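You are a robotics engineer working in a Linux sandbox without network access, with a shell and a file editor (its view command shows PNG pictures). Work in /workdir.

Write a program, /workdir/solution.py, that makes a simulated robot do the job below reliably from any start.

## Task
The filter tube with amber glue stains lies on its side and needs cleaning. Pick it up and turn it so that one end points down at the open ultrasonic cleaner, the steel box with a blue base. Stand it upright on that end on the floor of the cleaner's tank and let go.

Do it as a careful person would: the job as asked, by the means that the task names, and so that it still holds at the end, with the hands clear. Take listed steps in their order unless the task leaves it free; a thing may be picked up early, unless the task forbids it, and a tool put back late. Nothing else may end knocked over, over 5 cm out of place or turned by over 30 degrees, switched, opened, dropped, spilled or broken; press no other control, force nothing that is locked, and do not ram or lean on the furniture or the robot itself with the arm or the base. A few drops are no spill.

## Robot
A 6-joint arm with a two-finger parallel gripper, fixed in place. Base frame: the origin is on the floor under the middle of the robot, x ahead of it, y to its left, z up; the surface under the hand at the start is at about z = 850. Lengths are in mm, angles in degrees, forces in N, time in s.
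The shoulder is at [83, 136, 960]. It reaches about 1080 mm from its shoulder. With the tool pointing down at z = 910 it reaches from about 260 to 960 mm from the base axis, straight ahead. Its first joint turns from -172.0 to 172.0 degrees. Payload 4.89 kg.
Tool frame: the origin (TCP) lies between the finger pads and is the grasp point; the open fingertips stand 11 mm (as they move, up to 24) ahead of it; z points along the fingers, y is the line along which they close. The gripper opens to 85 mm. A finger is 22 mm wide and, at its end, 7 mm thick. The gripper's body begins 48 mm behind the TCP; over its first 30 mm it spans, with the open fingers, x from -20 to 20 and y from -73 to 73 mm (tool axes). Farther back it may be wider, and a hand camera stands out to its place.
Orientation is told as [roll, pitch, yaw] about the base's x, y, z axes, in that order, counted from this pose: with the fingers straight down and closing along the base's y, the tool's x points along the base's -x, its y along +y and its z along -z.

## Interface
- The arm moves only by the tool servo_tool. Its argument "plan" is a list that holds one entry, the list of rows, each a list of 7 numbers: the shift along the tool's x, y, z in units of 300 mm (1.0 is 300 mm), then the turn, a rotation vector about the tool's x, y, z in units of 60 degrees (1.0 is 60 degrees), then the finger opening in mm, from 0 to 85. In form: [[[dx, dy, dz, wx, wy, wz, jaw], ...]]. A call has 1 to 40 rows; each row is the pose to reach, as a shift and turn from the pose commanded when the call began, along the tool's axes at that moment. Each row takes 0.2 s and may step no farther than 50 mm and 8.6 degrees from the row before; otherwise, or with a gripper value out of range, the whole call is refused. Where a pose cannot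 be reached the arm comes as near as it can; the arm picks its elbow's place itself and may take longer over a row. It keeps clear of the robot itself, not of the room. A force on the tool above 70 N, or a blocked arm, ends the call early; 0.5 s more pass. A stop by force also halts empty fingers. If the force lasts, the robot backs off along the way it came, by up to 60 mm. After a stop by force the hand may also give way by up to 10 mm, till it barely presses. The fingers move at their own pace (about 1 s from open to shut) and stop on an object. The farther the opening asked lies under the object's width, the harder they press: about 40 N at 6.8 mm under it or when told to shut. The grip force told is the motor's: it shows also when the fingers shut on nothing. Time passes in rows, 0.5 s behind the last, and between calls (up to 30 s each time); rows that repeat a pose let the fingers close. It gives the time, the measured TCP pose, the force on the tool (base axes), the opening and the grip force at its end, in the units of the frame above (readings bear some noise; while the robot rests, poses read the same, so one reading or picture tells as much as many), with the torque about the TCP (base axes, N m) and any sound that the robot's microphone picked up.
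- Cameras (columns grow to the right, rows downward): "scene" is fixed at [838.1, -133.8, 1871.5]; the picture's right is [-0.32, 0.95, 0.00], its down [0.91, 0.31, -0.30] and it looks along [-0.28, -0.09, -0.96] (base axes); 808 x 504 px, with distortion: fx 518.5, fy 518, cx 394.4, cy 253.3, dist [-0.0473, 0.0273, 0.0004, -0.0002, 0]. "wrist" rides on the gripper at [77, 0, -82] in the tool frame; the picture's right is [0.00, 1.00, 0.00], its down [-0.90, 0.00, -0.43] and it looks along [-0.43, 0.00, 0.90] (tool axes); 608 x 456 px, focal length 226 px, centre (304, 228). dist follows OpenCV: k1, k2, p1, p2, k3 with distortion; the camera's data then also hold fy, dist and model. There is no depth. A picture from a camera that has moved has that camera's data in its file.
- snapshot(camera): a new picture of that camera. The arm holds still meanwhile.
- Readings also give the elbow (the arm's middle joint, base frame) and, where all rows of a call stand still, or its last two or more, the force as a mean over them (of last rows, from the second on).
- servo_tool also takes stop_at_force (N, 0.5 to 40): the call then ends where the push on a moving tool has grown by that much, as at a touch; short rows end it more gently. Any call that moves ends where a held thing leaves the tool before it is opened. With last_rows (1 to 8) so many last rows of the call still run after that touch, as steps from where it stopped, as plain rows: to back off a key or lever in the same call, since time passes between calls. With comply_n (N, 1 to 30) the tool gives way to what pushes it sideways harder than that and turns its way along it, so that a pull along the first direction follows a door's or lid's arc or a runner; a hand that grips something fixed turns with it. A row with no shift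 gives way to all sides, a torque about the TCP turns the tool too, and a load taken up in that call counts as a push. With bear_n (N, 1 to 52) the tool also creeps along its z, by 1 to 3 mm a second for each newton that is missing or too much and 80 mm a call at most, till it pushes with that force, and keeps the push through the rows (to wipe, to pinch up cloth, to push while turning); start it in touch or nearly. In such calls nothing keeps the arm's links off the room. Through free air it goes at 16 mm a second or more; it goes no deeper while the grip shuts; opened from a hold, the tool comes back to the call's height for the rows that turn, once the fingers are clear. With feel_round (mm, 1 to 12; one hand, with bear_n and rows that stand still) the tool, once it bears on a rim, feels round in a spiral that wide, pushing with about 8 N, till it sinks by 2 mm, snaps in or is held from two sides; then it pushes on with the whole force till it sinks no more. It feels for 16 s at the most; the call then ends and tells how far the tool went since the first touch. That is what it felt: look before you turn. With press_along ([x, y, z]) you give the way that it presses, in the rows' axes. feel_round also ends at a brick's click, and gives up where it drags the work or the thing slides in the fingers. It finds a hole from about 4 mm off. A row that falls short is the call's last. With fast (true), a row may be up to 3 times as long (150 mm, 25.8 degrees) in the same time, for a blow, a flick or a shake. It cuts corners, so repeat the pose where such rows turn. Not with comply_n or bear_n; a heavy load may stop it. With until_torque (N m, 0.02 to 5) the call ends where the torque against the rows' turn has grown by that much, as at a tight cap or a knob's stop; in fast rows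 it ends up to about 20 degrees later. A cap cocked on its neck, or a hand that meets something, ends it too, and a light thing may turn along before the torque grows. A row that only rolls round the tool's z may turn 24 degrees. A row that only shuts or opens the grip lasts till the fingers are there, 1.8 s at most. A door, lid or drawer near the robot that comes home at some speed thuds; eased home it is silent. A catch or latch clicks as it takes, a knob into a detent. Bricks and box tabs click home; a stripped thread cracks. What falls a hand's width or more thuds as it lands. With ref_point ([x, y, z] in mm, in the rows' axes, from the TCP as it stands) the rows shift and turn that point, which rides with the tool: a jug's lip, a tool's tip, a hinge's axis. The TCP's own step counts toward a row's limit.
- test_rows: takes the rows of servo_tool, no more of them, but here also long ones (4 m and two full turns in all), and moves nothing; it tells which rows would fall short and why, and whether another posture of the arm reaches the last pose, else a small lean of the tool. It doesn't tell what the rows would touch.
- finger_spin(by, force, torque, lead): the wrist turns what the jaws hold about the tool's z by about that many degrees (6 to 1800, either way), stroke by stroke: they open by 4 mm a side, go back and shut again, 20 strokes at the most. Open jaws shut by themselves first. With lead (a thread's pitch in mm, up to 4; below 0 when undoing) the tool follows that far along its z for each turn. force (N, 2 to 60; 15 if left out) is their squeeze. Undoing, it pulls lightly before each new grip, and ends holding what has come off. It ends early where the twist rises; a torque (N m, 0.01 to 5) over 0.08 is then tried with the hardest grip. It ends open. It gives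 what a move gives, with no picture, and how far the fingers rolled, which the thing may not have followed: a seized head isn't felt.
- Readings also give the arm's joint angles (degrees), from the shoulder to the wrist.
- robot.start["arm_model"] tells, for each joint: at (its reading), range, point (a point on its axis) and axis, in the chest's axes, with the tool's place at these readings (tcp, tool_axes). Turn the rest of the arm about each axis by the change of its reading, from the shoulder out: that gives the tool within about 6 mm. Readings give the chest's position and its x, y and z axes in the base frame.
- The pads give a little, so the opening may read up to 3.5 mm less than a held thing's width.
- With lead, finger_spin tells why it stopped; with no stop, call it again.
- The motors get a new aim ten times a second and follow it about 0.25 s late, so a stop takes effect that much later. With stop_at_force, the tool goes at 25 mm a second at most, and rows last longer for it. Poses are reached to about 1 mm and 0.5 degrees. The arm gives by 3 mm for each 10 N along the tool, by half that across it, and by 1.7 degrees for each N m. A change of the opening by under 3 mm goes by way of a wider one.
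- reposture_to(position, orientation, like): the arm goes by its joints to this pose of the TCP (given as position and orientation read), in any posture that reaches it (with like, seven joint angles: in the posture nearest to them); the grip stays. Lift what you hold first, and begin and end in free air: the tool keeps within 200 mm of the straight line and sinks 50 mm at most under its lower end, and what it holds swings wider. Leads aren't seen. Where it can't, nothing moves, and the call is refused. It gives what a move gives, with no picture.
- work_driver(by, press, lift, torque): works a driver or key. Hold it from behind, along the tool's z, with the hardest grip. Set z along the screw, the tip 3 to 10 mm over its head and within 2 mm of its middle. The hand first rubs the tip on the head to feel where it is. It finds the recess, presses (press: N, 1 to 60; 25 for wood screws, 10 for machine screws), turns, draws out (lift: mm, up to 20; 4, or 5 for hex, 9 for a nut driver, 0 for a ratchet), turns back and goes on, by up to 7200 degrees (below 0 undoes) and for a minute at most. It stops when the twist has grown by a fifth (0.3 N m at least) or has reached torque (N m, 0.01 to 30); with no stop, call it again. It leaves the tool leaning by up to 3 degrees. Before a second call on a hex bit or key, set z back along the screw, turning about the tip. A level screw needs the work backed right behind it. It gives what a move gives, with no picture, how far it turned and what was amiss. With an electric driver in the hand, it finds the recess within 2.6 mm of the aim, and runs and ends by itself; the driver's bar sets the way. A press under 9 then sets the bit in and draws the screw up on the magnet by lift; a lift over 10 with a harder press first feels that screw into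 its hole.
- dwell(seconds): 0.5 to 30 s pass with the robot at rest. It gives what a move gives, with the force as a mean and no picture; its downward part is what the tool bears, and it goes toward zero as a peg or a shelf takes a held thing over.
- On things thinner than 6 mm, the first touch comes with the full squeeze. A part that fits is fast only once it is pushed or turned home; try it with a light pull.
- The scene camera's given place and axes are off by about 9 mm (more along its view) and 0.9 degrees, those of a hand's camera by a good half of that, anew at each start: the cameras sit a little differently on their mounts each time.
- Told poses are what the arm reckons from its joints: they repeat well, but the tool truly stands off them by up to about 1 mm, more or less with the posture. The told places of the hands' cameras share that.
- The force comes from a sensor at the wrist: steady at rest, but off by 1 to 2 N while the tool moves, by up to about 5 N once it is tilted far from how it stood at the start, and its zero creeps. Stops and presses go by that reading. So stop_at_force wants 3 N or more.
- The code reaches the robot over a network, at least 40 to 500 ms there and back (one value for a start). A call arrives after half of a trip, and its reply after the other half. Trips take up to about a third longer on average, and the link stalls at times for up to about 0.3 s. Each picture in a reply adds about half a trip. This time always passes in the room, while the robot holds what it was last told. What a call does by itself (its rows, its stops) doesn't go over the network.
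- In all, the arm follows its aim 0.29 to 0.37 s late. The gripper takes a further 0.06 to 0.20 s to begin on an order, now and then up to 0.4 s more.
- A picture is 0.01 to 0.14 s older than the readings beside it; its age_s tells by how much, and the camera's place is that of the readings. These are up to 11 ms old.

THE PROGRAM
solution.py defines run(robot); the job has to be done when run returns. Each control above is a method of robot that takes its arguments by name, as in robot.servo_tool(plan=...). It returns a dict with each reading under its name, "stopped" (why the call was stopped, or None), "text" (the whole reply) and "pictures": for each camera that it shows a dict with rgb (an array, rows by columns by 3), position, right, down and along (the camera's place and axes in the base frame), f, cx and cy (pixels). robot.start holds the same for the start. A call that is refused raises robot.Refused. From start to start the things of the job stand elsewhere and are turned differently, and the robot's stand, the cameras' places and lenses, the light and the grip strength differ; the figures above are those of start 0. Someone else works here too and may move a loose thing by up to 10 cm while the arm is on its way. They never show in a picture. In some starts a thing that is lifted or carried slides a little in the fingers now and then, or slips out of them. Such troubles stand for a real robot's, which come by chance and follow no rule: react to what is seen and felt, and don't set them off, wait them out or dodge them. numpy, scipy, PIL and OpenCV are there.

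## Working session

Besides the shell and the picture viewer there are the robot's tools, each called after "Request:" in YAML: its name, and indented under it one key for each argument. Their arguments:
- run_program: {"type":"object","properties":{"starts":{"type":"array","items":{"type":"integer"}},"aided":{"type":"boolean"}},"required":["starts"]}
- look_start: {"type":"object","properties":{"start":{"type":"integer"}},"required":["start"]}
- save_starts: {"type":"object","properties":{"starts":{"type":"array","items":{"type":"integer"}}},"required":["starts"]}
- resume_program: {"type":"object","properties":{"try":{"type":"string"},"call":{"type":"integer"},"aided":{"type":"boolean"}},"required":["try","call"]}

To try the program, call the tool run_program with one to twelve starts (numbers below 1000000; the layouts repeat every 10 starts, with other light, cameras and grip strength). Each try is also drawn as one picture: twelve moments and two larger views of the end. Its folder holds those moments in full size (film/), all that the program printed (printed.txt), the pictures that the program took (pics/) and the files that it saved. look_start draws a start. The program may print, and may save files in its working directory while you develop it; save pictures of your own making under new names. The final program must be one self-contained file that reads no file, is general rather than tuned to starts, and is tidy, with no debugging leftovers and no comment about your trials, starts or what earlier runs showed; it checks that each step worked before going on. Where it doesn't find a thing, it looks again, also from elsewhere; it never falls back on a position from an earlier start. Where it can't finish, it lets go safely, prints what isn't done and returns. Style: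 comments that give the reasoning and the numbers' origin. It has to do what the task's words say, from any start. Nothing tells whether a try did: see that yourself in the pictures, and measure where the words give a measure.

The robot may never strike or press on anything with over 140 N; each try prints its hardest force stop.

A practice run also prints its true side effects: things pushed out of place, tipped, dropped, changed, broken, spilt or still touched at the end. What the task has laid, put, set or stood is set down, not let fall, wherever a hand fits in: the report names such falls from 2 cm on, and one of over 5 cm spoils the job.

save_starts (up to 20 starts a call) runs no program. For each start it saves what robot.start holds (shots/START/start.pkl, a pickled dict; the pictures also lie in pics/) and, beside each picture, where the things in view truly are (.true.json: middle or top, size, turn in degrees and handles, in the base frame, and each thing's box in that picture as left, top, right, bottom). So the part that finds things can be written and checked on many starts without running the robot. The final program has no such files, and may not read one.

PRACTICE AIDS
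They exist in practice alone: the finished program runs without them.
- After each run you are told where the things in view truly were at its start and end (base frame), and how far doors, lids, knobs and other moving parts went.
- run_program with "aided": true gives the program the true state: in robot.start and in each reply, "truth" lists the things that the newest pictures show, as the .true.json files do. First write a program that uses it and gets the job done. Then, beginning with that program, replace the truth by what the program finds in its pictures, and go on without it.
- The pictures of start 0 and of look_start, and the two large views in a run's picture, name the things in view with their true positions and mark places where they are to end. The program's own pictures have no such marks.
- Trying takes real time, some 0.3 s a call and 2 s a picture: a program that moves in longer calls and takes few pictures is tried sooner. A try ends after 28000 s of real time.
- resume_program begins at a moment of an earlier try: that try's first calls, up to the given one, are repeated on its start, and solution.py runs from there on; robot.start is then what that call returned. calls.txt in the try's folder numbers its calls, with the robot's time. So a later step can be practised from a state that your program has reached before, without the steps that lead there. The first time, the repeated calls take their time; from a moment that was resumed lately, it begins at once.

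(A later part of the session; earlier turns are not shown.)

```bash
cd /workdir && wc -l src/*.py solution.py && cat dev/build.sh && cat src/a_base.py src/d_arm.py
```

```text
   109 src/a_base.py
   211 src/b_view.py
   283 src/c_find.py
   140 src/d_arm.py
   235 src/e_plan.py
   414 src/f_job.py
  1362 solution.py
  2754 total
#!/bin/sh
# build.sh [dev|final] [extra]
cd /workdir
if [ "$1" = final ]; then cat src/*.py > solution.py; else cat src/*.py dev/devtail.py $2 > solution.py; fi
python -c "import ast;ast.parse(open('solution.py').read())"; wc -l solution.py
"""Stand the glue-stained filter tube upright in the tank of the ultrasonic cleaner.

The hand camera surveys the cleaner and the tube, is calibrated on those pictures, and gives
a height map of the bench. The tube is taken near one end with a leaning hand, so that the
hand stays above the tank's rim once the tube hangs upright, and is lowered until it touches.
Lengths are in mm and angles in degrees, in the robot's base frame unless said otherwise.
"""
import itertools
from collections import namedtuple
from functools import cached_property, lru_cache

import cv2
import numpy as np
from scipy.optimize import least_squares
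from scipy.spatial.transform import Rotation

UP = np.array([0.0, 0.0, 1.0])
BENCH = 850.0               # the work surface, as given with the robot

# Sizes of the things, measured in calibrated pictures.
HALF = 57.0                 # half the tube's length
RADIUS = 14.5               # of its end rings; the perforated wall is 1 mm thinner
RIM = BENCH + 194.0         # top of the cleaner
FLOOR = RIM - 98.0          # floor of its tank
BOX = (95.0, 85.0)          # half sizes of its top, along and across the lid's hinge
FRAME = (79.0, 71.0)        # the inner edge of the bright frame on that top
BEVEL = 3.0                 # the frame's edges show this far under its top
TANK = (75.0, 68.0)         # the tank's walls
LID = 170.0                 # length of the lid, which stands open by 100 to 105 degrees
SKY = RIM + LID + 50.0      # the lid is the tallest thing: a hand above this is free


class Setback(Exception):
    """A step did not work; the job has to look again and start over from what it sees."""


# ---------------------------------------------------------------- geometry

Pose = namedtuple("Pose", "p R")
Tube = namedtuple("Tube", "centre axis")


def unit(v):
    return v / np.maximum(np.linalg.norm(v, axis=-1, keepdims=True), 1e-9)


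def level(angle):
    """The horizontal direction with this heading."""
    return np.array([np.cos(np.radians(angle)), np.sin(np.radians(angle)), 0.0])


def heading(v):
    return np.degrees(np.arctan2(v[1], v[0]))


def skew(a, b):
    """The angle between two lines."""
    return np.degrees(np.arccos(min(abs(a @ b), 1.0)))


def within(points, middle, reach):
    """Which points are this near to a place, seen from above."""
    return np.linalg.norm((points - middle)[:, :2], axis=1) < reach


def turn_between(a, b):
    return np.degrees(Rotation.from_matrix(a.T @ b).magnitude())


def about(axis, angle):
    return Rotation.from_rotvec(angle * axis, degrees=True).as_matrix()


def frame(z, x):
    """Axes with the given z, and x as near to the given one as it can be."""
    x = unit(x - z * (x @ z))
    return np.column_stack([x, np.cross(z, x), z])


def leaning(head, lean, side=1):
    """Tool axes with the fingers leaning from straight down toward a heading and closing
    horizontally. The hand camera is on top (side 1) or underneath (side -1)."""
    ahead, s, c = level(head), np.sin(np.radians(lean)), np.cos(np.radians(lean))
    return frame(ahead * s - UP * c, side * (ahead * c + UP * s))


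def to_tool(tube, pose):
    return Tube((tube.centre - pose.p) @ pose.R, tube.axis @ pose.R)


def to_base(tube, pose):
    return Tube(pose.p + pose.R @ tube.centre, pose.R @ tube.axis)


def finger_tip(jaw):
    """How far the tips stand ahead of the TCP (11 mm open, 24 shut): each finger swings on a
    57.5 mm link whose pivot lies 5.7 mm off the middle."""
    return np.sqrt(57.5 ** 2 - (jaw / 2 - 5.7) ** 2) - 33.0


def finger_boxes(jaw):
    """Corners (low, high) of the boxes that enclose both fingers and the palm, tool frame."""
    h, tip = jaw / 2, finger_tip(jaw)
    finger = [((-11, h, tip - 38), (11, h + 7.5, tip)),                     # pad
              ((-8, h + 7, tip - 38), (8, h + 13, tip - 7)),                # its backing
              ((-20, h, tip - 55), (20, h + 31, tip - 38)),                 # knuckle
              ((-20, 0, -90), (20, max(h + 31, 64), tip - 55))]             # links and palm
    finger = np.array(finger, float)
    return np.vstack([finger, finger * (1, -1, 1)])


# ---------------------------------------------------------------- the arm and the room

class Arm:
    """Kinematics of the six joints, with the lengths taken from the robot's own model. The
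    elbow stays up and the wrist stays on the side on which it starts."""

    def __init__(self, start):
        model, used = start["arm_model"], [0, 1, 3, 4, 5, 6]     # the model's third joint is fixed
        points = np.array(model["point"], float)[used] + start["chest position"]
        axes = np.array(model["axis"], float)[used]
        tcp = np.array(model["tcp"], float) + start["chest position"]
        self.limits = np.array(model["range"], float)[used].T
        self.base = np.array([*points[0, :2], points[1, 2]])
        links = np.diff(points[1:4], axis=0)
        self.upper, self.fore = np.linalg.norm(np.cross(links, axes[1]), axis=1)
        self.offset = (points[4] - points[0]) @ axes[1]
        self.link, self.hand = (points[4] - tcp) @ axes[4], (tcp - points[4]) @ axes[5]

    def posture(self, q):
        """The tool's pose, and points along the middle of the links from the elbow on."""
        ahead, left, a = level(q[0]), level(q[0] + 90), np.radians(q)
        elbow = self.base + self.upper * (ahead * np.sin(a[1]) + UP * np.cos(a[1]))
        first = elbow + self.fore * (ahead * np.sin(a[1] + a[2]) + UP * np.cos(a[1] + a[2]))
        link = ahead * np.cos(a[1] + a[2] - a[3]) - UP * np.sin(a[1] + a[2] - a[3])
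        z = left * np.cos(a[4]) + np.cross(left, link) * np.sin(a[4])
        x = -link * np.cos(a[5]) - np.cross(z, link) * np.sin(a[5])
        second = first + self.offset * left
        third = second + self.link * link
        # The wrists' housings stand out 15 to 20 mm behind their joints.
        spine = [(elbow + 7 * left, first + 7 * left, 20), (first - 15 * left, second, 6),
                 (second - 20 * link, third, 5), (third - 20 * z, third + 75 * z, 4),
                 (elbow, elbow + 150 * left, 6)]
        return Pose(third + self.hand * z, frame(z, x)), np.vstack([np.linspace(*s) for s in spine])

    def joints(self, pose, margin=1.5):
        """The joint angles for a pose, or None if it is out of reach or near a limit."""
        x, z = pose.R[:, 0], pose.R[:, 2]
        wrist = pose.p - self.hand * z - self.base
        if np.hypot(*wrist[:2]) < self.offset + 50:
            return None
        turn = heading(wrist) - np.degrees(np.arcsin(self.offset / np.hypot(*wrist[:2])))
        ahead, left = level(turn), level(turn + 90)
        link = unit(np.cross(z, left))
        out, up = (wrist - self.link * link) @ np.column_stack([ahead, UP])
        upper, fore = self.upper, self.fore
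        cosine = (out ** 2 + up ** 2 - upper ** 2 - fore ** 2) / (2 * upper * fore)
        # A straight elbow and a straight wrist are singular: stay 8 margins off them.
        if max(abs(cosine), abs(z @ left)) > np.cos(np.radians(8 * max(margin, 0))):
            return None
        elbow = np.arccos(cosine)
        lift = np.arctan2(out, up) - np.arctan2(fore * np.sin(elbow), upper + fore * cosine)
        pitch = lift + elbow + np.arctan2(link[2], link @ ahead)
        roll = np.arctan2(-x @ np.cross(z, link), -x @ link)
        q = np.degrees([np.radians(turn), lift, elbow, pitch, np.arccos(z @ left), roll])
        return q if np.all((q > self.limits[0] + margin) & (q < self.limits[1] - margin)) else None


def box_points(low, high, step=9.0):
    ticks = [np.linspace(a, b, int(np.ceil(abs(b - a) / step)) + 1) for a, b in zip(low, high)]
    points = np.stack(np.meshgrid(*ticks), -1).reshape(-1, 3)
    return points[((points == low) | (points == high)).any(1)]


def tube_points(tube):
    axes = frame(tube.axis, UP if abs(tube.axis[2]) < 0.9 else level(0))
    return np.array([tube.centre + axes @ (RADIUS * level(angle) + along * UP)
                     for angle in range(0, 360, 30) for along in np.linspace(-HALF, HALF, 15)])


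@lru_cache
def hand_points(jaw):
    """Points on the fingertips and points on the rest of the hand, in the tool frame. Behind
    the fingers come the gripper's round base, a box on its back and the camera on its stalk."""
    boxes = finger_boxes(jaw)
    tips = [box_points(*box, 5.0) for box in boxes[[0, 1, 4, 5]]]
    rest = [box_points(*box) for box in boxes[[2, 3, 6, 7]]]
    base = [38 * level(a) - z * UP for a in range(0, 360, 15) for z in range(88, 150, 10)]
    back = box_points((-58, -18, -125), (-34, 18, -87))
    stalk = box_points((37, -7, -128), (68, 7, -103))
    camera = box_points((-14,) * 3, (14,) * 3, 5.0) @ about(level(90), -25.5).T + (81, 0, -101)
    return np.vstack(tips), np.vstack(rest + [base, back, stalk, camera])


class Room:
    """A height map of the bench: everything under a seen point counts as solid. The cleaner's
    bright steel gives few points, so it is drawn in from its sizes."""

    CELL = 2.5
    SPAN = 1250.0       # half the map's side, beyond the arm's reach
    RADII = np.array([0, 2.5, 5, 7.5, 10, 15, 20, 30, 40, 50, 60, 70, 80, 90])
    MAST = box_points((-125, -225, 2000), (-75, -175, 2001), 2.0)   # on the robot's own stand

    def __init__(self, points=np.zeros((0, 3)), cleaner=None):
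        ticks = np.arange(-self.SPAN, self.SPAN + 1, self.CELL)
        height = np.full((len(ticks),) * 2, BENCH, np.float32)
        if cleaner is None:
            # Its lid may then stand anywhere but right by the robot.
            height[np.hypot(ticks[:, None], ticks) > 450] = RIM + LID
        else:
            points = np.vstack([points, self.cleaner_points(cleaner)])
        points = np.vstack([points, self.MAST])
        np.maximum.at(height, self.cells(points), points[:, 2])
        # Layer k holds the highest thing within RADII[k] of each place.
        layers = [height]
        for step in np.diff(self.RADII):
            size = 2 * int(step / self.CELL) + 1
            shape = cv2.MORPH_ELLIPSE if size > 3 or len(layers) % 2 else cv2.MORPH_RECT
            layers.append(cv2.dilate(layers[-1], cv2.getStructuringElement(shape, (size, size))))
        self.layers = np.dstack(layers)

    @staticmethod
    def cleaner_points(cleaner):
        x, y = np.mgrid[-BOX[0]:BOX[0] + 1, -BOX[1]:BOX[1] + 55].reshape(2, -1)
        z = np.where((abs(x) < TANK[0]) & (abs(y) < TANK[1]), FLOOR - RIM, 0.0)
        # At its steepest, 100 degrees, the lid rises 5.7 mm per mm, from 6 mm before its hinge.
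        z = np.where(y > BOX[1] - 6, np.minimum(8 + 5.7 * (y - BOX[1] + 6), LID + 3), z)
        return cleaner.centre + np.column_stack([x, y, z]) @ cleaner_axes(cleaner).T

    def cells(self, points):
        index = np.clip(points[:, :2] + self.SPAN, 0, 2 * self.SPAN) / self.CELL
        return tuple(np.rint(index).astype(int).T)

    def height(self, points):
        return self.layers[self.cells(points)][:, 0]

    def clearance(self, points):
        """The least distance of the points from anything, up to 90; negative inside something."""
        above = (points[:, 2:] - self.layers[self.cells(points)]).min(0)
        if above[0] < 0:
            return float(above[0])
        across = (self.RADII + np.r_[0, self.RADII[:-1]]) / 2
        return float(min(np.hypot(across, np.maximum(above, 0)).min(), self.RADII[-1]))


def around_cleaner(points, cleaner):
    """Which points may belong to the cleaner or its lid."""
    x, y, z = ((points - cleaner.centre) @ cleaner_axes(cleaner)).T
    return (abs(x) < BOX[0] + 15) & (y > -BOX[1] - 15) & (y < BOX[1] + np.where(z > 0, 75, 15))
```

```bash
cd /workdir && cat src/e_plan.py
```

```text
# ---------------------------------------------------------------- planning

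JAW = 40.0          # opening to straddle the tube; a wider one would not fit between it and a wall
RELEASE = 52.0      # opening to let go, with 11 mm to each side
BITE = 13.0         # how far a pad's corner reaches past the tube's axis: 1.5 mm off the ground
HOVER = 40.0        # this far over the grasp the fingertips are clear of the tube
APPROACH = 80.0     # from this far over the grasp the hand goes down straight and slowly
OVER = RIM - FLOOR + 27.0   # this far over its place the tube's foot is clear of the rim
LINK = 55.0         # radius of the arm's links, with the 6 mm by which its model may be off
SKIM = 4.0          # fingertips this far over the tube's axis can roll it, and clear a tray's rim

# In the tank the tube's top stands only 16 mm above the rim, so it is held near that end. The
# angles between fingers and tube, best first, let the hand clear both the bench and the rim.
NEAR_THE_END = (42, 46)
FROM_THE_SIDE = (58, 54, 62, 66, 48)
FROM_ABOVE = (20, 12, 30)

# held is the tube in the tool frame; step is the sidestep that frees it from a wall.
Grasp = namedtuple("Grasp", "score pose held bite step")


def raised(pose, height):
    return Pose(pose.p + height * UP, pose.R)


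class Planner:
    """Finds poses and routes that the arm reaches and that keep clear of the room."""

    def __init__(self, start):
        self.arm = Arm(start)
        tool = reading(start)
        self.camera = (start["pictures"]["wrist"]["position"] - tool.p) @ tool.R
        self.room = Room()
        self.failed = []        # grasp poses that did not work

    def gap_at(self, q, body):
        """The clearance of the arm and of the body, which rides on the tool, in this posture."""
        pose, spine = self.arm.posture(q)
        points = body @ pose.R.T + pose.p
        to_forearm = np.linalg.norm(points[::7, None] - spine[:20:2], axis=2).min()
        return min(self.room.clearance(points), min(self.room.clearance(spine), to_forearm) - LINK)

    def gap(self, poses, body):
        """The least clearance over these poses; minus infinity if one is out of reach."""
        postures = [self.arm.joints(pose) for pose in poses]
        if any(q is None for q in postures):
            return -np.inf
        return min(self.gap_at(q, body) for q in postures)

    def highest(self, pose, lift):
        """The pose raised by up to lift, as far as the arm reaches."""
        steps = itertools.takewhile(lambda step: self.arm.joints(raised(pose, step)) is not None,
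                                    np.arange(10, lift + 10, 10))
        return raised(pose, max(steps, default=0))

    def route(self, start, goal, body):
        """Postures that lead from start to goal: straight in the joints if that is clear, else
        over a raised or a random posture. None if there is no such way."""
        first, last = self.arm.joints(start, -5), self.arm.joints(goal)
        if first is None or last is None:
            return None
        wanted = min(30, self.gap_at(first, body) - 2, self.gap_at(last, body) - 2)
        random = np.random.default_rng(0)
        ways = [[]] + [[self.arm.joints(raised(pose, height)) for pose in ends]
                       for height in (80, 160, 240) for ends in ([start], [goal], [start, goal])]
        ways += [[first + (last - first) * random.uniform(0.1, 0.9, 6) + random.normal(0, stray, 6)]
                 for stray in 5 + np.arange(400) / 10]
        for way in ways:
            if any(q is None for q in way):
                continue
            # A posture counts only if it is the one that the arm would take for its own pose.
            found = [self.arm.joints(self.arm.posture(q)[0]) for q in way]
            if any(f is None or abs(f - q).max() > 1 for f, q in zip(found, way)):
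                continue
            path = np.vstack([np.linspace(a, b, int(abs(b - a).max() / 1.5) + 2)[1:]
                              for a, b in zip([first] + way, way + [last])])
            if all(self.gap_at(q, body) >= wanted for q in random.permutation(path)):
                return path
        return None

    def lookout(self, target, height, turn, lean, shifts, body):
        """Poses with the camera about this high over the target, which then shows above the
        fingers, and moved by each of the shifts. The hand's heading is turned from the way
        away from the robot. Where that can't be had, the nearest thing to it that can."""
        outward = heading(target - self.arm.base)
        choices = itertools.product(range(0, 301, 30), (0, 40, -40, 80, 160), (0, 10, 20),
                                    (0, 20, -20, 45, -45))
        for back, higher, more, aside in sorted(
                choices, key=lambda c: c[0] + 0.8 * abs(c[1]) + 2 * c[2] + 1.2 * abs(c[3])):
            R = leaning(outward + turn + aside, lean + more)
            # The camera looks 25 degrees behind the fingers; the free part of its picture is
            # centred 17 degrees ahead of that.
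            ahead = height * np.tan(np.radians(lean - 8)) * level(outward + turn + aside)
            eye = target + (height + higher) * UP - ahead - back * level(outward)
            poses = [Pose(eye + shift - R @ self.camera, R) for shift in shifts]
            if self.gap(poses, body) >= 25:
                return poses
        raise Setback("the hand camera can't get a view of the place")

    def place(self, held, cleaner, heads=None):
        """The pose that stands the held tube on the tank's floor with the most room for the
        hand and arm, and that clearance. The fingers have one of the headings, by default any.
        The tube keeps 18 mm from the walls."""
        body = np.vstack(hand_points(RELEASE))
        best = (-np.inf, -np.inf, None)
        for head in cleaner.yaw + np.arange(0, 360, 15) if heads is None else heads:
            R = frame(-UP, level(head)) @ frame(held.axis, UP).T
            for ahead, aside in itertools.product((0, 12, 24, 34), (0, -16, 16)):
                shift = ahead * level(head) + aside * level(head + 90)
                if np.any(abs(shift @ cleaner_axes(cleaner))[:2] > np.array(TANK) - RADIUS - 18):
                    continue
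                pose = Pose(cleaner.centre + shift + (FLOOR + HALF - RIM) * UP - R @ held.centre, R)
                if any(self.arm.joints(raised(pose, h), 3) is None for h in (0, OVER)):
                    break
                # The lid is nearest on the way down, so the way counts too.
                gap = self.gap([raised(pose, h) for h in (0, OVER / 2, OVER)], body)
                score = min(gap, 15) - 0.05 * np.linalg.norm(shift) - 0.01 * abs(
                    self.arm.joints(pose)[4] - 90)
                best = max(best, (score, gap, pose), key=lambda b: b[0])
        return best[2], best[1]

    def sidestep(self, pose, ground):
        """The least shift along the closing line after which no wall stands under the fingers
        or between them, or None. A rim reads some mm too low, so all that is over 5.5 mm counts;
        the fingers just stop on flatter things."""
        reach, tip = JAW / 2 + 15, finger_tip(JAW)
        low = box_points((-11, -reach, tip - 30), (11, reach, tip), 2.5) @ pose.R.T + pose.p
        low = low[low[:, 2] < ground + RADIUS + 2]
        for shift in np.outer((0, 6, -6, 11, -11, 16, -16, 22, -22), level(heading(pose.R[:, 1]))):
            if np.sum(self.room.height(low + shift) > ground + 5.5) <= 0.01 * len(low):
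                return shift
        return None

    def grasps(self, tube, angles, offsets, rolls):
        """Clear grasps, best first. The fingers make one of the angles with the tube, hold it
        at one of the offsets behind its middle, and may be rolled round it to reach farther."""
        tips, rest = hand_points(JAW)
        # The last joint has a gap in its range. A hand twisted by 8 degrees gets past it, and
        # the pads then turn the tube into line as they shut.
        lying = not is_upright(tube)
        twists = (0, 4, -4, 8, -8) if lying else range(0, 360, 20)
        found = []
        for axis, angle, side, twist, roll in itertools.product(
                (tube.axis, -tube.axis), angles, (1, -1), twists, rolls):
            lean = 90 - angle + np.degrees(np.arcsin(axis[2]))
            R = about(axis, roll) @ leaning(heading(axis) + twist, lean, side)
            along = unit(axis - R[:, 1] * (axis @ R[:, 1]))
            back = unit(along * (along @ R[:, 2]) - R[:, 2])
            corner = finger_tip(2 * RADIUS) * abs(R[:, 2] @ back) + 11 * abs(R[:, 0] @ back)
            # A rolled hand has one finger lower than the other, and so can't go as deep.
            bite = BITE - (JAW / 2 + 7.5) * abs(R[2, 1])
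            for offset in offsets if abs(lean) < 65 else ():
                grip = tube.centre - offset * axis
                pose = Pose(grip + (corner - bite) * back, R)
                if any(np.linalg.norm(pose.p - old.p) < 12 and turn_between(R, old.R) < 20
                       for old in self.failed):
                    continue
                gap = self.gap([raised(pose, h) for h in (APPROACH, bite + SKIM)], rest)
                if gap < 3 or self.room.clearance(tips @ R.T + raised(pose, bite + SKIM).p) < 1:
                    continue
                step = self.sidestep(pose, grip[2] - RADIUS)
                if step is None:
                    continue
                gap = min(gap, self.gap([Pose(pose.p + step, R)], rest))
                if gap > 3:
                    # In mm of clearance: the camera on top sees best, and plain grasps are safest.
                    score = (min(gap, 15) + 2 * side - 0.3 * np.linalg.norm(step)
                             - 0.6 * lying * abs(twist) - 0.3 * abs(angle - angles[0])
                             - 0.1 * abs(offset - offsets[0]))
                    held = to_tool(Tube(grip + offset * along, along), pose)
                    found.append(Grasp(score, pose, held, bite, step))
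        return sorted(found, key=lambda grasp: -grasp.score)

    def final_grasp(self, tube, cleaner):
        """A grasp with which the tube can be stood in the tank, or None."""
        angles = FROM_ABOVE if is_upright(tube) else FROM_THE_SIDE
        gaps, best = {}, (-np.inf, None)
        for rolls in ((0,), (5, -5)):
            for grasp in self.grasps(tube, angles, NEAR_THE_END, rolls):
                if grasp.score + 10 <= best[0]:
                    break
                kind = tuple(np.round(grasp.held.centre))
                if kind not in gaps:
                    gaps[kind] = self.place(grasp.held, cleaner)[1]
                # The boxes' corners, which come nearest to the rim, stand well out of the hand.
                if gaps[kind] > 1:
                    best = max(best, (grasp.score + min(gaps[kind], 10), grasp), key=lambda b: b[0])
            if best[1]:
                break
        return best[1]

    def any_grasp(self, tube):
        """A grasp that serves to move the tube to a better place, or None. One near the end
        comes first, as only that lets the hand stand the tube up on the bench."""
        plain = (90, 75, 60, 40, 20), (0, 20, 35, 45)
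        for choice in ((FROM_THE_SIDE, NEAR_THE_END, (0,)),
                       (*plain, (0,)), (*plain, (8, -8)), (*plain, (16, -16))):
            for grasp in self.grasps(tube, *choice):
                return grasp
        return None

    def rests(self, held, home, upright):
        """Yield poses that lay or stand the held tube on clear ground, nearest first to how it
        first lay. The ground has to be clear beside the tube too, for the fingers."""
        tips, rest = hand_points(JAW)
        ground = home.centre[2] - RADIUS
        length, height = (28, HALF) if upright else (HALF + 3, RADIUS)
        patch = np.mgrid[-length:length + 1:2.5, -28:29:2.5, 0:1].reshape(3, -1).T
        ticks = range(-150, 151, 15)
        for x, y, turn in sorted(itertools.product(ticks, ticks, range(-90, 90, 15)),
                                 key=lambda c: np.hypot(c[0], c[1]) + 1.5 * abs(c[2])):
            centre = np.r_[home.centre[:2] + (x, y), ground + height]
            ahead = level(heading(home.axis) + turn)
            if np.percentile(self.room.height(centre + patch @ frame(UP, ahead).T), 99) > ground + 3:
                continue
            for roll, sign in itertools.product((0,) if upright else (0, 8, -8, 16, -16), (1, -1)):
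                axes = frame(-UP, sign * ahead) if upright else frame(sign * ahead, -UP)
                R = about(ahead, roll) @ axes @ frame(held.axis, UP).T
                pose = Pose(centre - R @ held.centre, R)
                if roll and (tips @ R.T + pose.p)[:, 2].min() < ground:
                    continue
                if self.gap([pose, raised(pose, APPROACH)], rest) > 5:
                    yield pose
                    break

    def better_place(self, held, home, cleaner):
        """A pose that puts the held tube down so that it can be taken for the tank, or None.
        Where the lid bars a hand from the side, it is stood up, to be taken from above."""
        for upright in (False, True):
            for pose in itertools.islice(self.rests(held, home, upright), 0, 24, 4):
                if self.final_grasp(to_base(held, pose), cleaner):
                    return pose
        return None
```

```bash
cd /workdir && cat src/f_job.py
```

```text
# ---------------------------------------------------------------- moving

def reading(reply):
    turn = Rotation.from_euler("xyz", reply["orientation"], degrees=True).as_matrix()
    return Pose(np.array(reply["position"], float), turn @ np.diag([-1.0, 1.0, -1.0]))


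class Hand:
    """Moves the tool and takes pictures. Rows count from the pose last commanded, kept as aim."""

    def __init__(self, robot):
        self.robot, self.reply = robot, robot.start
        self.aim, self.jaw = reading(robot.start), 85.0
        self.mount = np.zeros(6)

    @property
    def pose(self):
        return reading(self.reply)

    @property
    def holds(self):
        """The tube reads 28.5 mm; the pads may give by 3.5."""
        return self.jaw == 0 and 23 < self.reply["width"] < 33

    def follow(self, poses, **options):
        """Go through the poses; False if the robot stopped on the way."""
        for first in range(0, len(poses), 40):
            part = poses[first:first + 40]
            rows = [np.r_[(p - self.aim.p) @ self.aim.R / 300,
                          Rotation.from_matrix(self.aim.R.T @ R).as_rotvec(degrees=True) / 60,
                          self.jaw].tolist() for p, R in part]
            self.reply = self.robot.servo_tool(plan=[rows], **options)
            if (self.reply["stopped"] or np.linalg.norm(self.pose.p - part[-1].p) > 12
                    or turn_between(self.pose.R, part[-1].R) > 4):
                self.aim = self.pose
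                return False
            self.aim = part[-1]
        return True

    def line(self, goal, step=25.0, touch=None):
        """Go straight to the goal, by step mm a row; with touch, only until that force is felt."""
        start = self.aim
        shift = goal.p - start.p
        turn = Rotation.from_matrix(start.R.T @ goal.R).as_rotvec(degrees=True)
        rows = int(max(np.linalg.norm(shift) / step, np.linalg.norm(turn) / 6)) + 1
        poses = [Pose(start.p + t * shift, start.R @ about(turn, t))
                 for t in np.linspace(0, 1, rows + 1)[1:]]
        return self.follow(poses, stop_at_force=touch) if touch else self.follow(poses + [goal])

    def grip(self, jaw):
        self.jaw = float(jaw)
        self.follow([self.aim] * 2)

    def look(self, camera="wrist"):
        picture = self.robot.snapshot(camera=camera)["pictures"][camera]
        if camera == "scene":
            return View(picture)
        view = View(picture, self.pose, self.reply["width"])
        view.correct(self.mount)
        return view


# ---------------------------------------------------------------- the job

STEREO = 45.0       # shift between the pictures of a height scan


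class Job:
    def __init__(self, robot):
        self.hand, self.planner = Hand(robot), Planner(robot.start)
        self.bearing = heading(self.hand.aim.p - self.planner.arm.base)     # of the work place
        self.samples = []                   # the views on which the hand camera is calibrated
        self.turn = -80.0                   # each new survey is made from the other side
        self.cleaner = None
        self.cleaner_moved = False
        self.points = np.zeros((0, 3))      # edges of all things but the tube and the cleaner
        self.home = None                    # where the tube first lay
        self.ground = None                  # the points as they were then
        self.last_seen = None               # where it was last seen, or should have come to rest
        self.held = None                    # where it sits in the hand, in the tool frame
        self.taken_at = None                # the pose in which it was taken

    # -- getting about

    def body(self):
        points = np.vstack(hand_points(self.hand.jaw if self.held is None else 2 * RADIUS))
        return points if self.held is None else np.vstack([points, tube_points(self.held)])

    def check(self, arrived):
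        if self.held is not None and not self.hand.holds:
            tube, self.held = to_base(self.held, self.hand.pose), None
            ground = self.planner.room.height(tube.centre[None])[0]
            below = np.r_[tube.centre[:2], ground + RADIUS]
            self.last_seen = Tube(below, level(heading(tube.axis)))
            raise Setback("the tube slipped out of the fingers")
        if not arrived:
            raise Setback(f"the arm did not get where it should ({self.hand.reply['stopped']})")

    def travel(self, goal):
        path = self.planner.route(self.hand.aim, goal, self.body())
        if path is None:
            raise Setback("there is no clear way for the arm")
        # Keep only as many of the postures as rows of at most 35 mm and 7 degrees need.
        poses = [self.planner.arm.posture(q)[0] for q in path]
        rows = [self.hand.aim]
        for pose, (p, R) in zip(poses, poses[1:]):
            if np.linalg.norm(p - rows[-1].p) > 35 or turn_between(R, rows[-1].R) > 7:
                rows.append(pose)
        self.check(self.hand.follow(rows[1:] + [goal, goal]))

    def rise(self, height):
        """Go straight up to this height, or as near to it as the arm reaches."""
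        top = self.planner.highest(self.hand.aim, height - self.hand.aim.p[2])
        if top.p[2] > self.hand.aim.p[2]:
            self.check(self.hand.line(top))

    def views_of(self, target, height, turn, lean, shifts=(np.zeros(3),)):
        views = []
        for pose in self.planner.lookout(target, height, turn, lean, shifts, self.body()):
            self.travel(pose)
            views.append(self.hand.look())
        return views

    def scan(self, target, height, turn, lean, more=()):
        """Views of the target, and the edge points that the first three of them give."""
        outward = heading(target - self.planner.arm.base)
        shifts = [np.zeros(3), -STEREO * level(outward), STEREO * level(outward + 90), *more]
        views = self.views_of(target, height, turn, lean, shifts)
        # Near views improve the calibration; beyond nine views it no longer changes.
        if len(self.samples) < 9:
            self.samples += views[:1] + views[3:]
            self.hand.mount = calibrate(self.samples)
        for view in views:
            view.correct(self.hand.mount)
        points = edge_points(*views[:3])
        # The robot's own foot and shoulder show in some views.
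        return views, points[~within(points, self.planner.arm.base, 250)]

    def remember(self, *clouds):
        points = np.vstack(clouds)
        self.points = points[~around_cleaner(points, self.cleaner)]
        self.planner.room = Room(self.points, self.cleaner)

    # -- looking

    def search(self, spot):
        """Yield the places that spot(view, middle, reach) finds: first in the scene camera's
        picture, then with the hand camera from ever farther round. The scene camera looks
        again each time, as the arm may have hidden the thing."""
        base = self.planner.arm.base
        yield from spot(self.hand.look("scene"), base, 1100)
        for turn in (0, -35, 35, -70, 70):
            target = (base + 650 * level(self.bearing + turn)) * (1, 1, 0) + BENCH * UP
            try:
                view, = self.views_of(target, 520, 0, 15)
            except Setback:
                continue
            yield from spot(view, target, 600)
            yield from spot(self.hand.look("scene"), base, 1100)

    def calibrate(self):
        """Look at one busy part of the bench from four sides, which fixes the camera's mount."""
        base, scene = self.planner.arm.base, self.hand.look("scene")
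        spots = (spot_tubes(scene, BENCH + RADIUS, base, 1100)[:1]
                 + spot_cleaners(scene, base, 1100)[:1])
        toward = sum(unit(point - base) for _, point, _ in spots)
        target = (base + 560 * level(heading(toward))) * (1, 1, 0) + BENCH * UP
        self.samples = [self.views_of(target, 490, turn, lean)[0]
                        for turn, lean in ((-160, 10), (-80, 30), (0, 30), (80, 30))]
        self.hand.mount = calibrate(self.samples)

    def find_cleaner(self):
        def spot(view, middle, reach):
            # Other things' edges reach a score of 0.5, the cleaner's 0.6 to 1.
            return [find for find in spot_cleaners(view, middle, reach)[:2] if find[0] > 0.55]

        for (_, point, _), turn in zip(self.search(spot), itertools.cycle((0, 70, -70))):
            views, points = self.scan(point, 320, turn, 20)
            _, point, yaw = spot_cleaners(views[0], point, 250)[0]
            cleaner, score = fit_cleaner(views, Cleaner(point, yaw))
            cleaner = turn_to_lid(cleaner, views[0].p, points) if score > 0.35 else None
            if cleaner is not None:
                self.cleaner, self.cleaner_moved = cleaner, False
                self.remember(points)
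                return
        raise Setback("the cleaner was not found")

    def study(self, guess):
        """The tube's pose from close views of a place, or None if it is not there."""
        old, self.turn = self.points, -self.turn
        views, wide = self.scan(guess.centre, 450, self.turn, 12)
        self.remember(old[~within(old, guess.centre, 250)], wide)
        score, point, head = spot_tubes(views[0], guess.centre[2], guess.centre, 200)[0]
        if score > 0.5:
            guess = Tube(point, level(head))
        # Views from both sides of the tube give its height and its tilt.
        side = 100 * level(heading(guess.axis) + 90)
        views, close = self.scan(guess.centre, 250, 0, 20, (side, -side))
        fits = [fit_tube(views, fit_tube(views, g, 8, 8, 8, 10, 10)[0], 2, 2, 2, 3, 3)
                for g in [guess] + guess_tubes(views[0], close, guess.centre)]
        # The tube scores 0.6 to 0.8, other stained things up to 0.5.
        fits = [(tube, score) for tube, score in fits if score > 0.4
                and underside(tube) > BENCH - 10 and any(is_blotched(v, tube) for v in views)]
        if not fits:
            return None
        tube = refine_tube(views, max(fits, key=lambda fit: fit[1])[0])
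        if abs(tube.axis[2]) < 0.06:    # within the fit's error of lying flat
            tube = Tube(tube.centre, level(heading(tube.axis)))

        # The tube's own points are taken out of the map, and with them those of a wall that it
        # touches. Such a wall is put back from the map made while the tube lay elsewhere.
        low = within(self.points, tube.centre, 150) & (self.points[:, 2] < BENCH + 42)
        clouds = [self.points[~low & (off_axis(self.points, tube) > RADIUS + 10)],
                  close[off_axis(close, tube) > RADIUS + 5]]
        if self.ground is not None:
            clouds.append(self.ground[off_axis(self.ground, tube) <= RADIUS + 5])
        self.remember(*clouds)
        if self.home is None:
            self.home, self.ground = tube, self.points
        return tube

    def find_tube(self):
        def spot(view, middle, reach):
            # The tube scores 0.6 to 0.8, but half that where it leans or lies by other stains.
            # Its last known place is a better guess than such a doubtful find.
            found = [(score, Tube(point, level(head))) for score, point, head
                     in spot_tubes(view, BENCH + RADIUS, middle, reach)[:2] if score > 0.3]
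            found += [(0.55, self.last_seen)] if self.last_seen else []
            return [guess for _, guess in sorted(found, key=lambda find: -find[0])]

        if self.last_seen and is_upright(self.last_seen):
            tube = self.find_standing(self.last_seen.centre - HALF * UP)
            if tube is not None:
                return tube
        tried = []
        for guess in self.search(spot):
            if all(np.linalg.norm(guess.centre - place) > 50 for place in tried):
                tried.append(guess.centre)
                tube = self.study(guess)
                if tube is not None:
                    return tube
        raise Setback("the tube was not found")

    def find_standing(self, foot, yaw=0.0):
        """The tube that stands upright near this place, seen from two sides, or None."""
        side = 75 * level(heading(foot - self.planner.arm.base) + 90)
        views = self.views_of(foot + 2 * HALF * UP, 245, 0, 15, (side, -side))
        return standing_tube(views, foot, yaw)

    def stands_in_tank(self):
        foot = self.cleaner.centre + (FLOOR - RIM) * UP
        return self.find_standing(foot, self.cleaner.yaw) is not None

    # -- handling

    def confirm(self, tube, aside, along):
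        """Look whether the tube is still within so many mm (and degrees) of where it was.
        Gives its pose and the view."""
        view = self.hand.look()
        seen, score = fit_tube([view], tube, aside / 2, along / 3, aside / 2)
        off = max(np.linalg.norm(seen.centre - tube.centre), skew(seen.axis, tube.axis))
        if score < 0.4 or off > aside:
            raise Setback("the tube is not where it was")
        return seen, view

    def pick(self, tube, grasp):
        """Take the tube and lift it off. Gives a view of it in the hand."""
        hand = self.hand
        self.travel(raised(grasp.pose, APPROACH))
        hand.grip(JAW)
        self.check(hand.line(raised(grasp.pose, HOVER), 5, touch=8))
        seen, _ = self.confirm(tube, 6, 6)
        grip = grasp.pose.p - tube.centre
        pose = Pose(grasp.pose.p + seen.centre - tube.centre
                    + (grip @ tube.axis) * (seen.axis - tube.axis), grasp.pose.R)
        self.check(hand.line(raised(pose, HOVER)))

        # Down to the tube's upper half, aside so as to roll it off a wall, and on down.
        self.planner.failed.append(grasp.pose)      # until it has worked
        hand.line(raised(pose, grasp.bite + SKIM), 3, touch=5)
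        if grasp.step.any():
            hand.line(Pose(hand.aim.p + grasp.step, pose.R), 3, touch=6)
        if not hand.line(Pose(np.r_[hand.aim.p[:2], pose.p[2]], pose.R), 1.5, touch=4):
            hand.line(raised(hand.aim, 1.5))
        if hand.pose.p[2] > pose.p[2] + grasp.bite - 3:
            raise Setback("the fingers did not get past the tube's middle")
        seen, _ = self.confirm(Tube(seen.centre + 0.5 * grasp.step, seen.axis), 25, 3)

        hand.grip(0)
        if not hand.holds:
            raise Setback("the fingers did not shut on the tube")
        # Shutting has centred the tube and turned it into line, but has left its height and tilt.
        held = to_tool(seen, hand.pose)
        held = Tube(held.centre * (1, 0, 1), unit(held.axis * (1, 0, 1)))
        seen, view = self.confirm(to_base(held, hand.pose), 8, 4)
        held = to_tool(seen, hand.pose)
        self.held = Tube(held.centre, held.axis * np.sign(held.axis @ grasp.held.axis))
        self.taken_at = hand.pose
        self.planner.failed.pop()
        self.check(hand.line(raised(hand.aim, HOVER), 8))
        return view

    def let_go(self, jaw, lift):
        """Open the fingers and draw them straight up, off the tube."""
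        self.last_seen, self.held = to_base(self.held, self.hand.pose), None
        self.hand.grip(jaw)
        top = self.hand.aim.p[2] + lift
        self.check(self.hand.line(self.planner.highest(self.hand.aim, HOVER), 5, touch=8))
        self.rise(top)

    def feel_down(self, pose, above, below):
        """Lower the held tube toward the pose; whether it touched within these bounds of it."""
        free = self.hand.line(raised(pose, above), 5, touch=6)
        self.check(True)
        touched = free and not self.hand.line(raised(pose, -below), 1.5, touch=4)
        self.check(True)
        return touched

    def track(self, gripped):
        """Look how the tube sits in the hand now. Gives the view."""
        view = self.hand.look()
        held, alike = follow_slide(*gripped, view)
        # A true match gives 0.9 and more. With less, the tube has swung far round the pads.
        if alike < 0.7:
            self.put_down(self.taken_at)
            raise Setback("the tube turned too far in the fingers")
        self.held = held
        return view

    def stand(self, gripped):
        """Carry the tube over the tank, turned upright, set it on the floor and let go."""
        self.rise(RIM + 60)
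        self.track(gripped)
        heads = None
        for _ in range(6):
            pose, gap = self.planner.place(self.held, self.cleaner, heads)
            if gap < 0:
                raise Setback("the hand would not clear the cleaner with the tube held like this")
            heads = heading(pose.R[:, 2]) + np.array([0, -8, 8])
            self.travel(raised(pose, OVER))
            view = self.track(gripped)
            seen, score = fit_cleaner([view], self.cleaner, 2, 1)
            if score < 0.25 or np.linalg.norm(seen.centre - self.cleaner.centre) > 12:
                self.cleaner_moved = True
                raise Setback("the cleaner is not where it was")
            tube = to_base(self.held, pose)
            # Lower it only if it still sits as planned, far from the tilt at which it topples.
            if skew(tube.axis, UP) < 3 and abs(tube.centre[2] - FLOOR - HALF) < 4:
                if self.feel_down(pose, 12, 10):
                    return self.let_go(RELEASE, OVER)
                self.check(self.hand.line(raised(pose, OVER), 10))
                self.track(gripped)
        raise Setback("the tube did not come down on the tank's floor")

    def put_down(self, pose):
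        """Put the tube down, feeling the way from so high that it might hang from the pads."""
        self.rise(RIM + 60)
        self.travel(self.planner.highest(pose, 2 * HALF + 20))
        self.feel_down(pose, 12, 10)
        self.let_go(JAW, APPROACH)

    def clear_hand(self):
        """Put down what the hand holds, and take the open hand up, clear of everything."""
        if self.held is not None:
            better = self.planner.better_place(self.held, self.home, self.cleaner)
            self.put_down(better or self.taken_at)
        if self.hand.jaw < JAW:
            self.hand.grip(JAW)
        self.rise(RIM + 80)
        self.hand.grip(85)

    def attempt(self):
        """One go at the job from whatever state things are in; True when it is done."""
        self.clear_hand()
        if self.cleaner is None or self.cleaner_moved:
            self.planner.room = Room()
            self.rise(SKY)
            if not self.samples:
                self.calibrate()
            self.find_cleaner()
        if self.last_seen and around_cleaner(self.last_seen.centre, self.cleaner):
            if self.stands_in_tank():
                return True
        tube = self.last_seen = self.find_tube()
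        final = self.planner.final_grasp(tube, self.cleaner)
        grasp = final or self.planner.any_grasp(tube)
        if grasp is None:
            raise Setback("the fingers can't get at the tube where it lies")
        view = self.pick(tube, grasp)
        if final is None:
            return False        # the next go begins by putting it down in a better place
        self.stand((view, self.held))
        self.clear_hand()
        if not self.stands_in_tank():
            raise Setback("the tube did not stay upright")
        return True


def run(robot):
    job = Job(robot)
    for _ in range(9):
        try:
            if job.attempt():
                print("Done: the tube stands upright on the floor of the cleaner's tank.")
                return
        except (Setback, robot.Refused) as setback:
            print(f"Setback: {setback}.")
    try:
        job.clear_hand()
    except (Setback, robot.Refused) as setback:
        print(f"The hand could not be taken clear: {setback}.")
    print("Not done: the tube does not stand in the cleaner's tank.")
```

```bash
cd /workdir && cat src/b_view.py
```

```text
# ---------------------------------------------------------------- pictures

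class View:
    """A picture with its camera. For the hand camera, tool and jaw tell what the hand hides."""

    def __init__(self, picture, tool=None, jaw=None):
        self.K = np.array([[picture["f"], 0, picture["cx"]],
                           [0, picture.get("fy", picture["f"]), picture["cy"]], [0, 0, 1.0]])
        self.rgb = np.ascontiguousarray(picture["rgb"])
        if "dist" in picture:
            self.rgb = cv2.undistort(self.rgb, self.K, np.array(picture["dist"], float))
        self.grey = cv2.cvtColor(self.rgb, cv2.COLOR_RGB2GRAY)
        self.size = self.grey.shape[::-1]
        axes = np.column_stack([picture["right"], picture["down"], picture["along"]])
        self.told = Pose(np.array(picture["position"], float),
                         Rotation.from_matrix(axes).as_matrix())
        self.p, self.R = self.told
        self.tool, self.jaw = tool, jaw

    def correct(self, mount):
        """Apply the mount's error: a shift and a rotation vector along the camera's axes."""
        self.p = self.told.p + self.told.R @ mount[:3]
        self.R = self.told.R @ Rotation.from_rotvec(mount[3:], degrees=True).as_matrix()

    def pixels(self, points):
        c = (points - self.p) @ self.R
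        return c[..., :2] / np.maximum(c[..., 2:], 1.0) * self.K.diagonal()[:2] + self.K[:2, 2]

    def rays(self, pixels):
        return (pixels - self.K[:2, 2]) / self.K.diagonal()[:2] @ self.R[:, :2].T + self.R[:, 2]

    def pixel_size(self, point):
        return max((point - self.p) @ self.R[:, 2], 1.0) / self.K[0, 0]

    def read(self, image, points):
        """The image's values where these points show, and zero outside the picture."""
        uv = self.pixels(points).astype(np.float32)
        values = cv2.remap(image, uv.reshape(-1, uv.shape[-2], 2), None, cv2.INTER_LINEAR)
        return values.reshape(uv.shape[:-1] + image.shape[2:])

    def homography(self, origin, ex=(1, 0, 0), ey=(0, 1, 0)):
        """Takes (i, j, 1) to the pixel of the point origin + i ex + j ey."""
        return self.K @ self.R.T @ np.column_stack([ex, ey, origin - self.p])

    def free(self):
        """1 where the picture shows the room, 0 on the hand and the picture's border."""
        mask = np.ones(self.grey.shape, np.uint8)
        if self.tool is not None:
            for box in finger_boxes(self.jaw):
                corners = np.array(list(itertools.product(*box.T))) @ self.tool.R.T + self.tool.p
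                cv2.fillConvexPoly(mask, cv2.convexHull(self.pixels(corners).astype(np.int32)), 0)
        return cv2.erode(mask, np.ones((7, 7)), borderValue=0).astype(np.float32)

    @cached_property
    def shade(self):
        """Log brightness, so that a step means the same under any exposure."""
        return cv2.GaussianBlur(np.log(self.grey.astype(np.float32) + 20), (0, 0), 0.7)

    @cached_property
    def tint(self):
        """Log colours, zero on grey. Most of any picture is grey, so its median is the cast."""
        logs = np.log(cv2.GaussianBlur(self.rgb.astype(np.float32), (0, 0), 0.6) + 20)
        logs -= logs.mean(2, keepdims=True)
        return logs - np.median(logs[self.grey > 50][::7], axis=0)

    @cached_property
    def amber(self):
        """How amber each pixel is, about 1 on thick glue. The last two terms keep out red and
        yellow things."""
        r, g, b = cv2.split(self.tint)
        return np.clip(np.minimum(r - b, np.minimum(2 * (g - b), 8 * (r - g))) - 0.1, 0, 1)

    @cached_property
    def features(self):
        keys, descriptors = cv2.SIFT_create(1500, contrastThreshold=0.015).detectAndCompute(
            self.grey, self.free().astype(np.uint8))
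        # OpenCV's SIFT works on a doubled picture, which shifts its points by a quarter pixel.
        return np.array([key.pt for key in keys]).reshape(-1, 2) - 0.25, descriptors


def warp(image, homography, size):
    return cv2.warpPerspective(image, homography, size,
                               flags=cv2.INTER_LINEAR | cv2.WARP_INVERSE_MAP)


def ray_miss(a, b, in_a, in_b):
    """By how many pixels the rays of matched points miss each other (Sampson's distance)."""
    r, s, base = a.rays(in_a), b.rays(in_b), unit(b.p - a.p)
    spread = np.linalg.norm(np.hstack([np.cross(base, r), np.cross(base, s)]), axis=1)
    return (np.cross(base, r) * s).sum(1) / spread * a.K[0, 0]


@lru_cache
def matches(a, b):
    """The pixels, in each of two views, of the features that both show."""
    (in_a, of_a), (in_b, of_b) = a.features, b.features
    found = cv2.BFMatcher().knnMatch(of_a, of_b, 2) if min(len(in_a), len(in_b)) > 10 else []
    i, j = np.array([(m.queryIdx, m.trainIdx) for m, rival in found
                     if m.distance < 0.8 * rival.distance], int).reshape(-1, 2).T
    return in_a[i], in_b[j]


def calibrate(views):
    """The error of the hand camera's mount that lets matched rays of these views meet."""
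    pairs = [(a, b, *matches(a, b)) for a, b in itertools.combinations(views, 2)
             if turn_between(a.R, b.R) > 10 and np.linalg.norm(a.p - b.p) > 40]
    spread = np.array([6, 6, 6, 0.6, 0.6, 0.6])     # how far the mount is told to be off

    def residuals(mount, scale):
        for view in views:
            view.correct(mount)
        miss = np.concatenate([ray_miss(*pair) for pair in pairs] + [np.zeros(0)])
        # Cauchy weights, ever narrower, drop the false matches.
        miss = np.sign(miss) * scale * np.sqrt(np.log1p((miss / scale) ** 2))
        return np.concatenate([miss, mount / spread])

    mount = np.zeros(6)
    for scale in (4, 1.5, 0.5):
        mount = least_squares(residuals, mount, bounds=(-4 * spread, 4 * spread), args=(scale,)).x
    return mount


def edge_points(main, *others):
    """Points on the sharp edges that main shows, by sweeping level planes through the views.
    The others are shifted at right angles, so that edges of any direction get a height."""
    def mean(image):
        return cv2.blur(image, (5, 5))

    def smooth(view):
        return cv2.GaussianBlur(16 * np.sqrt(view.grey.astype(np.float32)), (0, 0), 0.7)

    # One plane for each 0.6 pixel of parallax, from under the bench to near the camera.
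    step = 0.6 / (main.K[0, 0] * max(np.linalg.norm(v.p - main.p) for v in others))
    nearness = np.arange(1 / (main.p[2] - BENCH + 15), 1 / max(main.p[2] - SKY, 110), step)
    a = smooth(main)
    mean_a = mean(a)
    spread_a = mean(a * a) - mean_a ** 2
    match = np.zeros((len(nearness),) + a.shape, np.float32)
    for view in others:
        image, free = smooth(view), view.free()
        for k, z in enumerate(main.p[2] - 1 / nearness):
            carry = view.homography(z * UP) @ np.linalg.inv(main.homography(z * UP))
            b = warp(image, carry, main.size)
            mean_b = mean(b)
            # Correlation, damped by the grain of an even surface (a variance of about 4).
            alike = 2 * (mean(a * b) - mean_a * mean_b) / (spread_a + mean(b * b) - mean_b ** 2 + 4)
            match[k] += cv2.blur(alike * warp(free, carry, main.size), (3, 3)) / len(others)

    best = match.argmax(0)
    near = np.clip(best + np.arange(-3, 4)[:, None, None], 0, len(match) - 1)
    below, peak, above = np.take_along_axis(match, near[2:5], 0)
    plane = best + (above - below) / (2 * (2 * peak - below - above) + 1e-6)
    np.put_along_axis(match, near, -1, 0)
    sure = (peak > 0.7) & (peak > match.max(0) + 0.12) & (best > 0) & (best < len(match) - 1)
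    planes = np.where(sure & (main.free() > 0), 16 * plane, -99).astype(np.int16)
    cv2.filterSpeckles(planes, -99, 40, 12)
    # The window smears an edge's height over its neighbours: keep the edge's crest alone.
    slope = cv2.magnitude(cv2.Sobel(a, -1, 1, 0), cv2.Sobel(a, -1, 0, 1))
    rows, columns = np.nonzero((planes > -99) & (slope > 0.75 * cv2.dilate(slope, np.ones((7, 7)))))
    rays = main.rays(np.column_stack([columns, rows]))
    drop = 1 / (nearness[0] + step * plane[rows, columns])
    return (main.p - rays * (drop / rays[:, 2])[:, None])[rays[:, 2] < -0.3]


def search_plane(view, images, z, middle, reach, cell, angles, rate):
    """Rate every place and heading on a level plane. The images are seen from straight above,
    turned to each heading, and given to rate. Gives the best places as (score, point, heading)."""
    n = int(2 * reach / cell)
    found = []
    for angle in angles:
        ex, ey = cell * level(angle), cell * level(angle + 90)
        origin = np.array([middle[0], middle[1], z]) - n / 2 * (ex + ey)
        carry = view.homography(origin, ex, ey)
        score = rate(*[warp(image, carry, (n, n)) for image in images])
        for _ in range(3):
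            _, top, _, (i, j) = cv2.minMaxLoc(score)
            found.append((top, origin + i * ex + j * ey, angle))
            cv2.circle(score, (i, j), int(60 / cell), -9, -1)
    return distinct([f for f in found if (f[1] - view.p) @ view.R[:, 2] > 0])


def distinct(found):
    """The finds, best first, without those within 60 mm of a better one."""
    kept = []
    for find in sorted(found, key=lambda f: -f[0]):
        if all(np.linalg.norm(find[1] - other[1]) > 60 for other in kept):
            kept.append(find)
    return kept


def patch(image, cell, x, y, length, width):
    """For each place, the mean over a rectangle that lies (x, y) mm from it."""
    size = [2 * int(side / cell / 2) + 1 for side in (length, width)]
    return np.roll(cv2.blur(image, size), (-round(y / cell), -round(x / cell)), (0, 1))


def climb(rate, spread, rounds=14):
    """The offsets, within about spread, that rate likes best, and their score. Each round draws
    a swarm from the spread of the last one's best; this steps over the ripples of a texture.
    Of offsets that are rated about alike, the smaller ones win."""
    random = np.random.default_rng(0)
    spread = np.array(spread, float)
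    centre, shape = np.zeros(len(spread)), np.eye(len(spread))
    for _ in range(rounds):
        swarm = random.multivariate_normal(centre, shape, 160, method="cholesky")
        best = swarm[np.argsort(0.002 * (swarm ** 2).sum(1) - rate(swarm * spread))[:20]]
        shape = 0.25 * shape + 0.75 * (best - centre).T @ (best - centre) / len(best)
        centre = best.mean(0)
    return centre * spread, float(rate(centre[None] * spread)[0])
```

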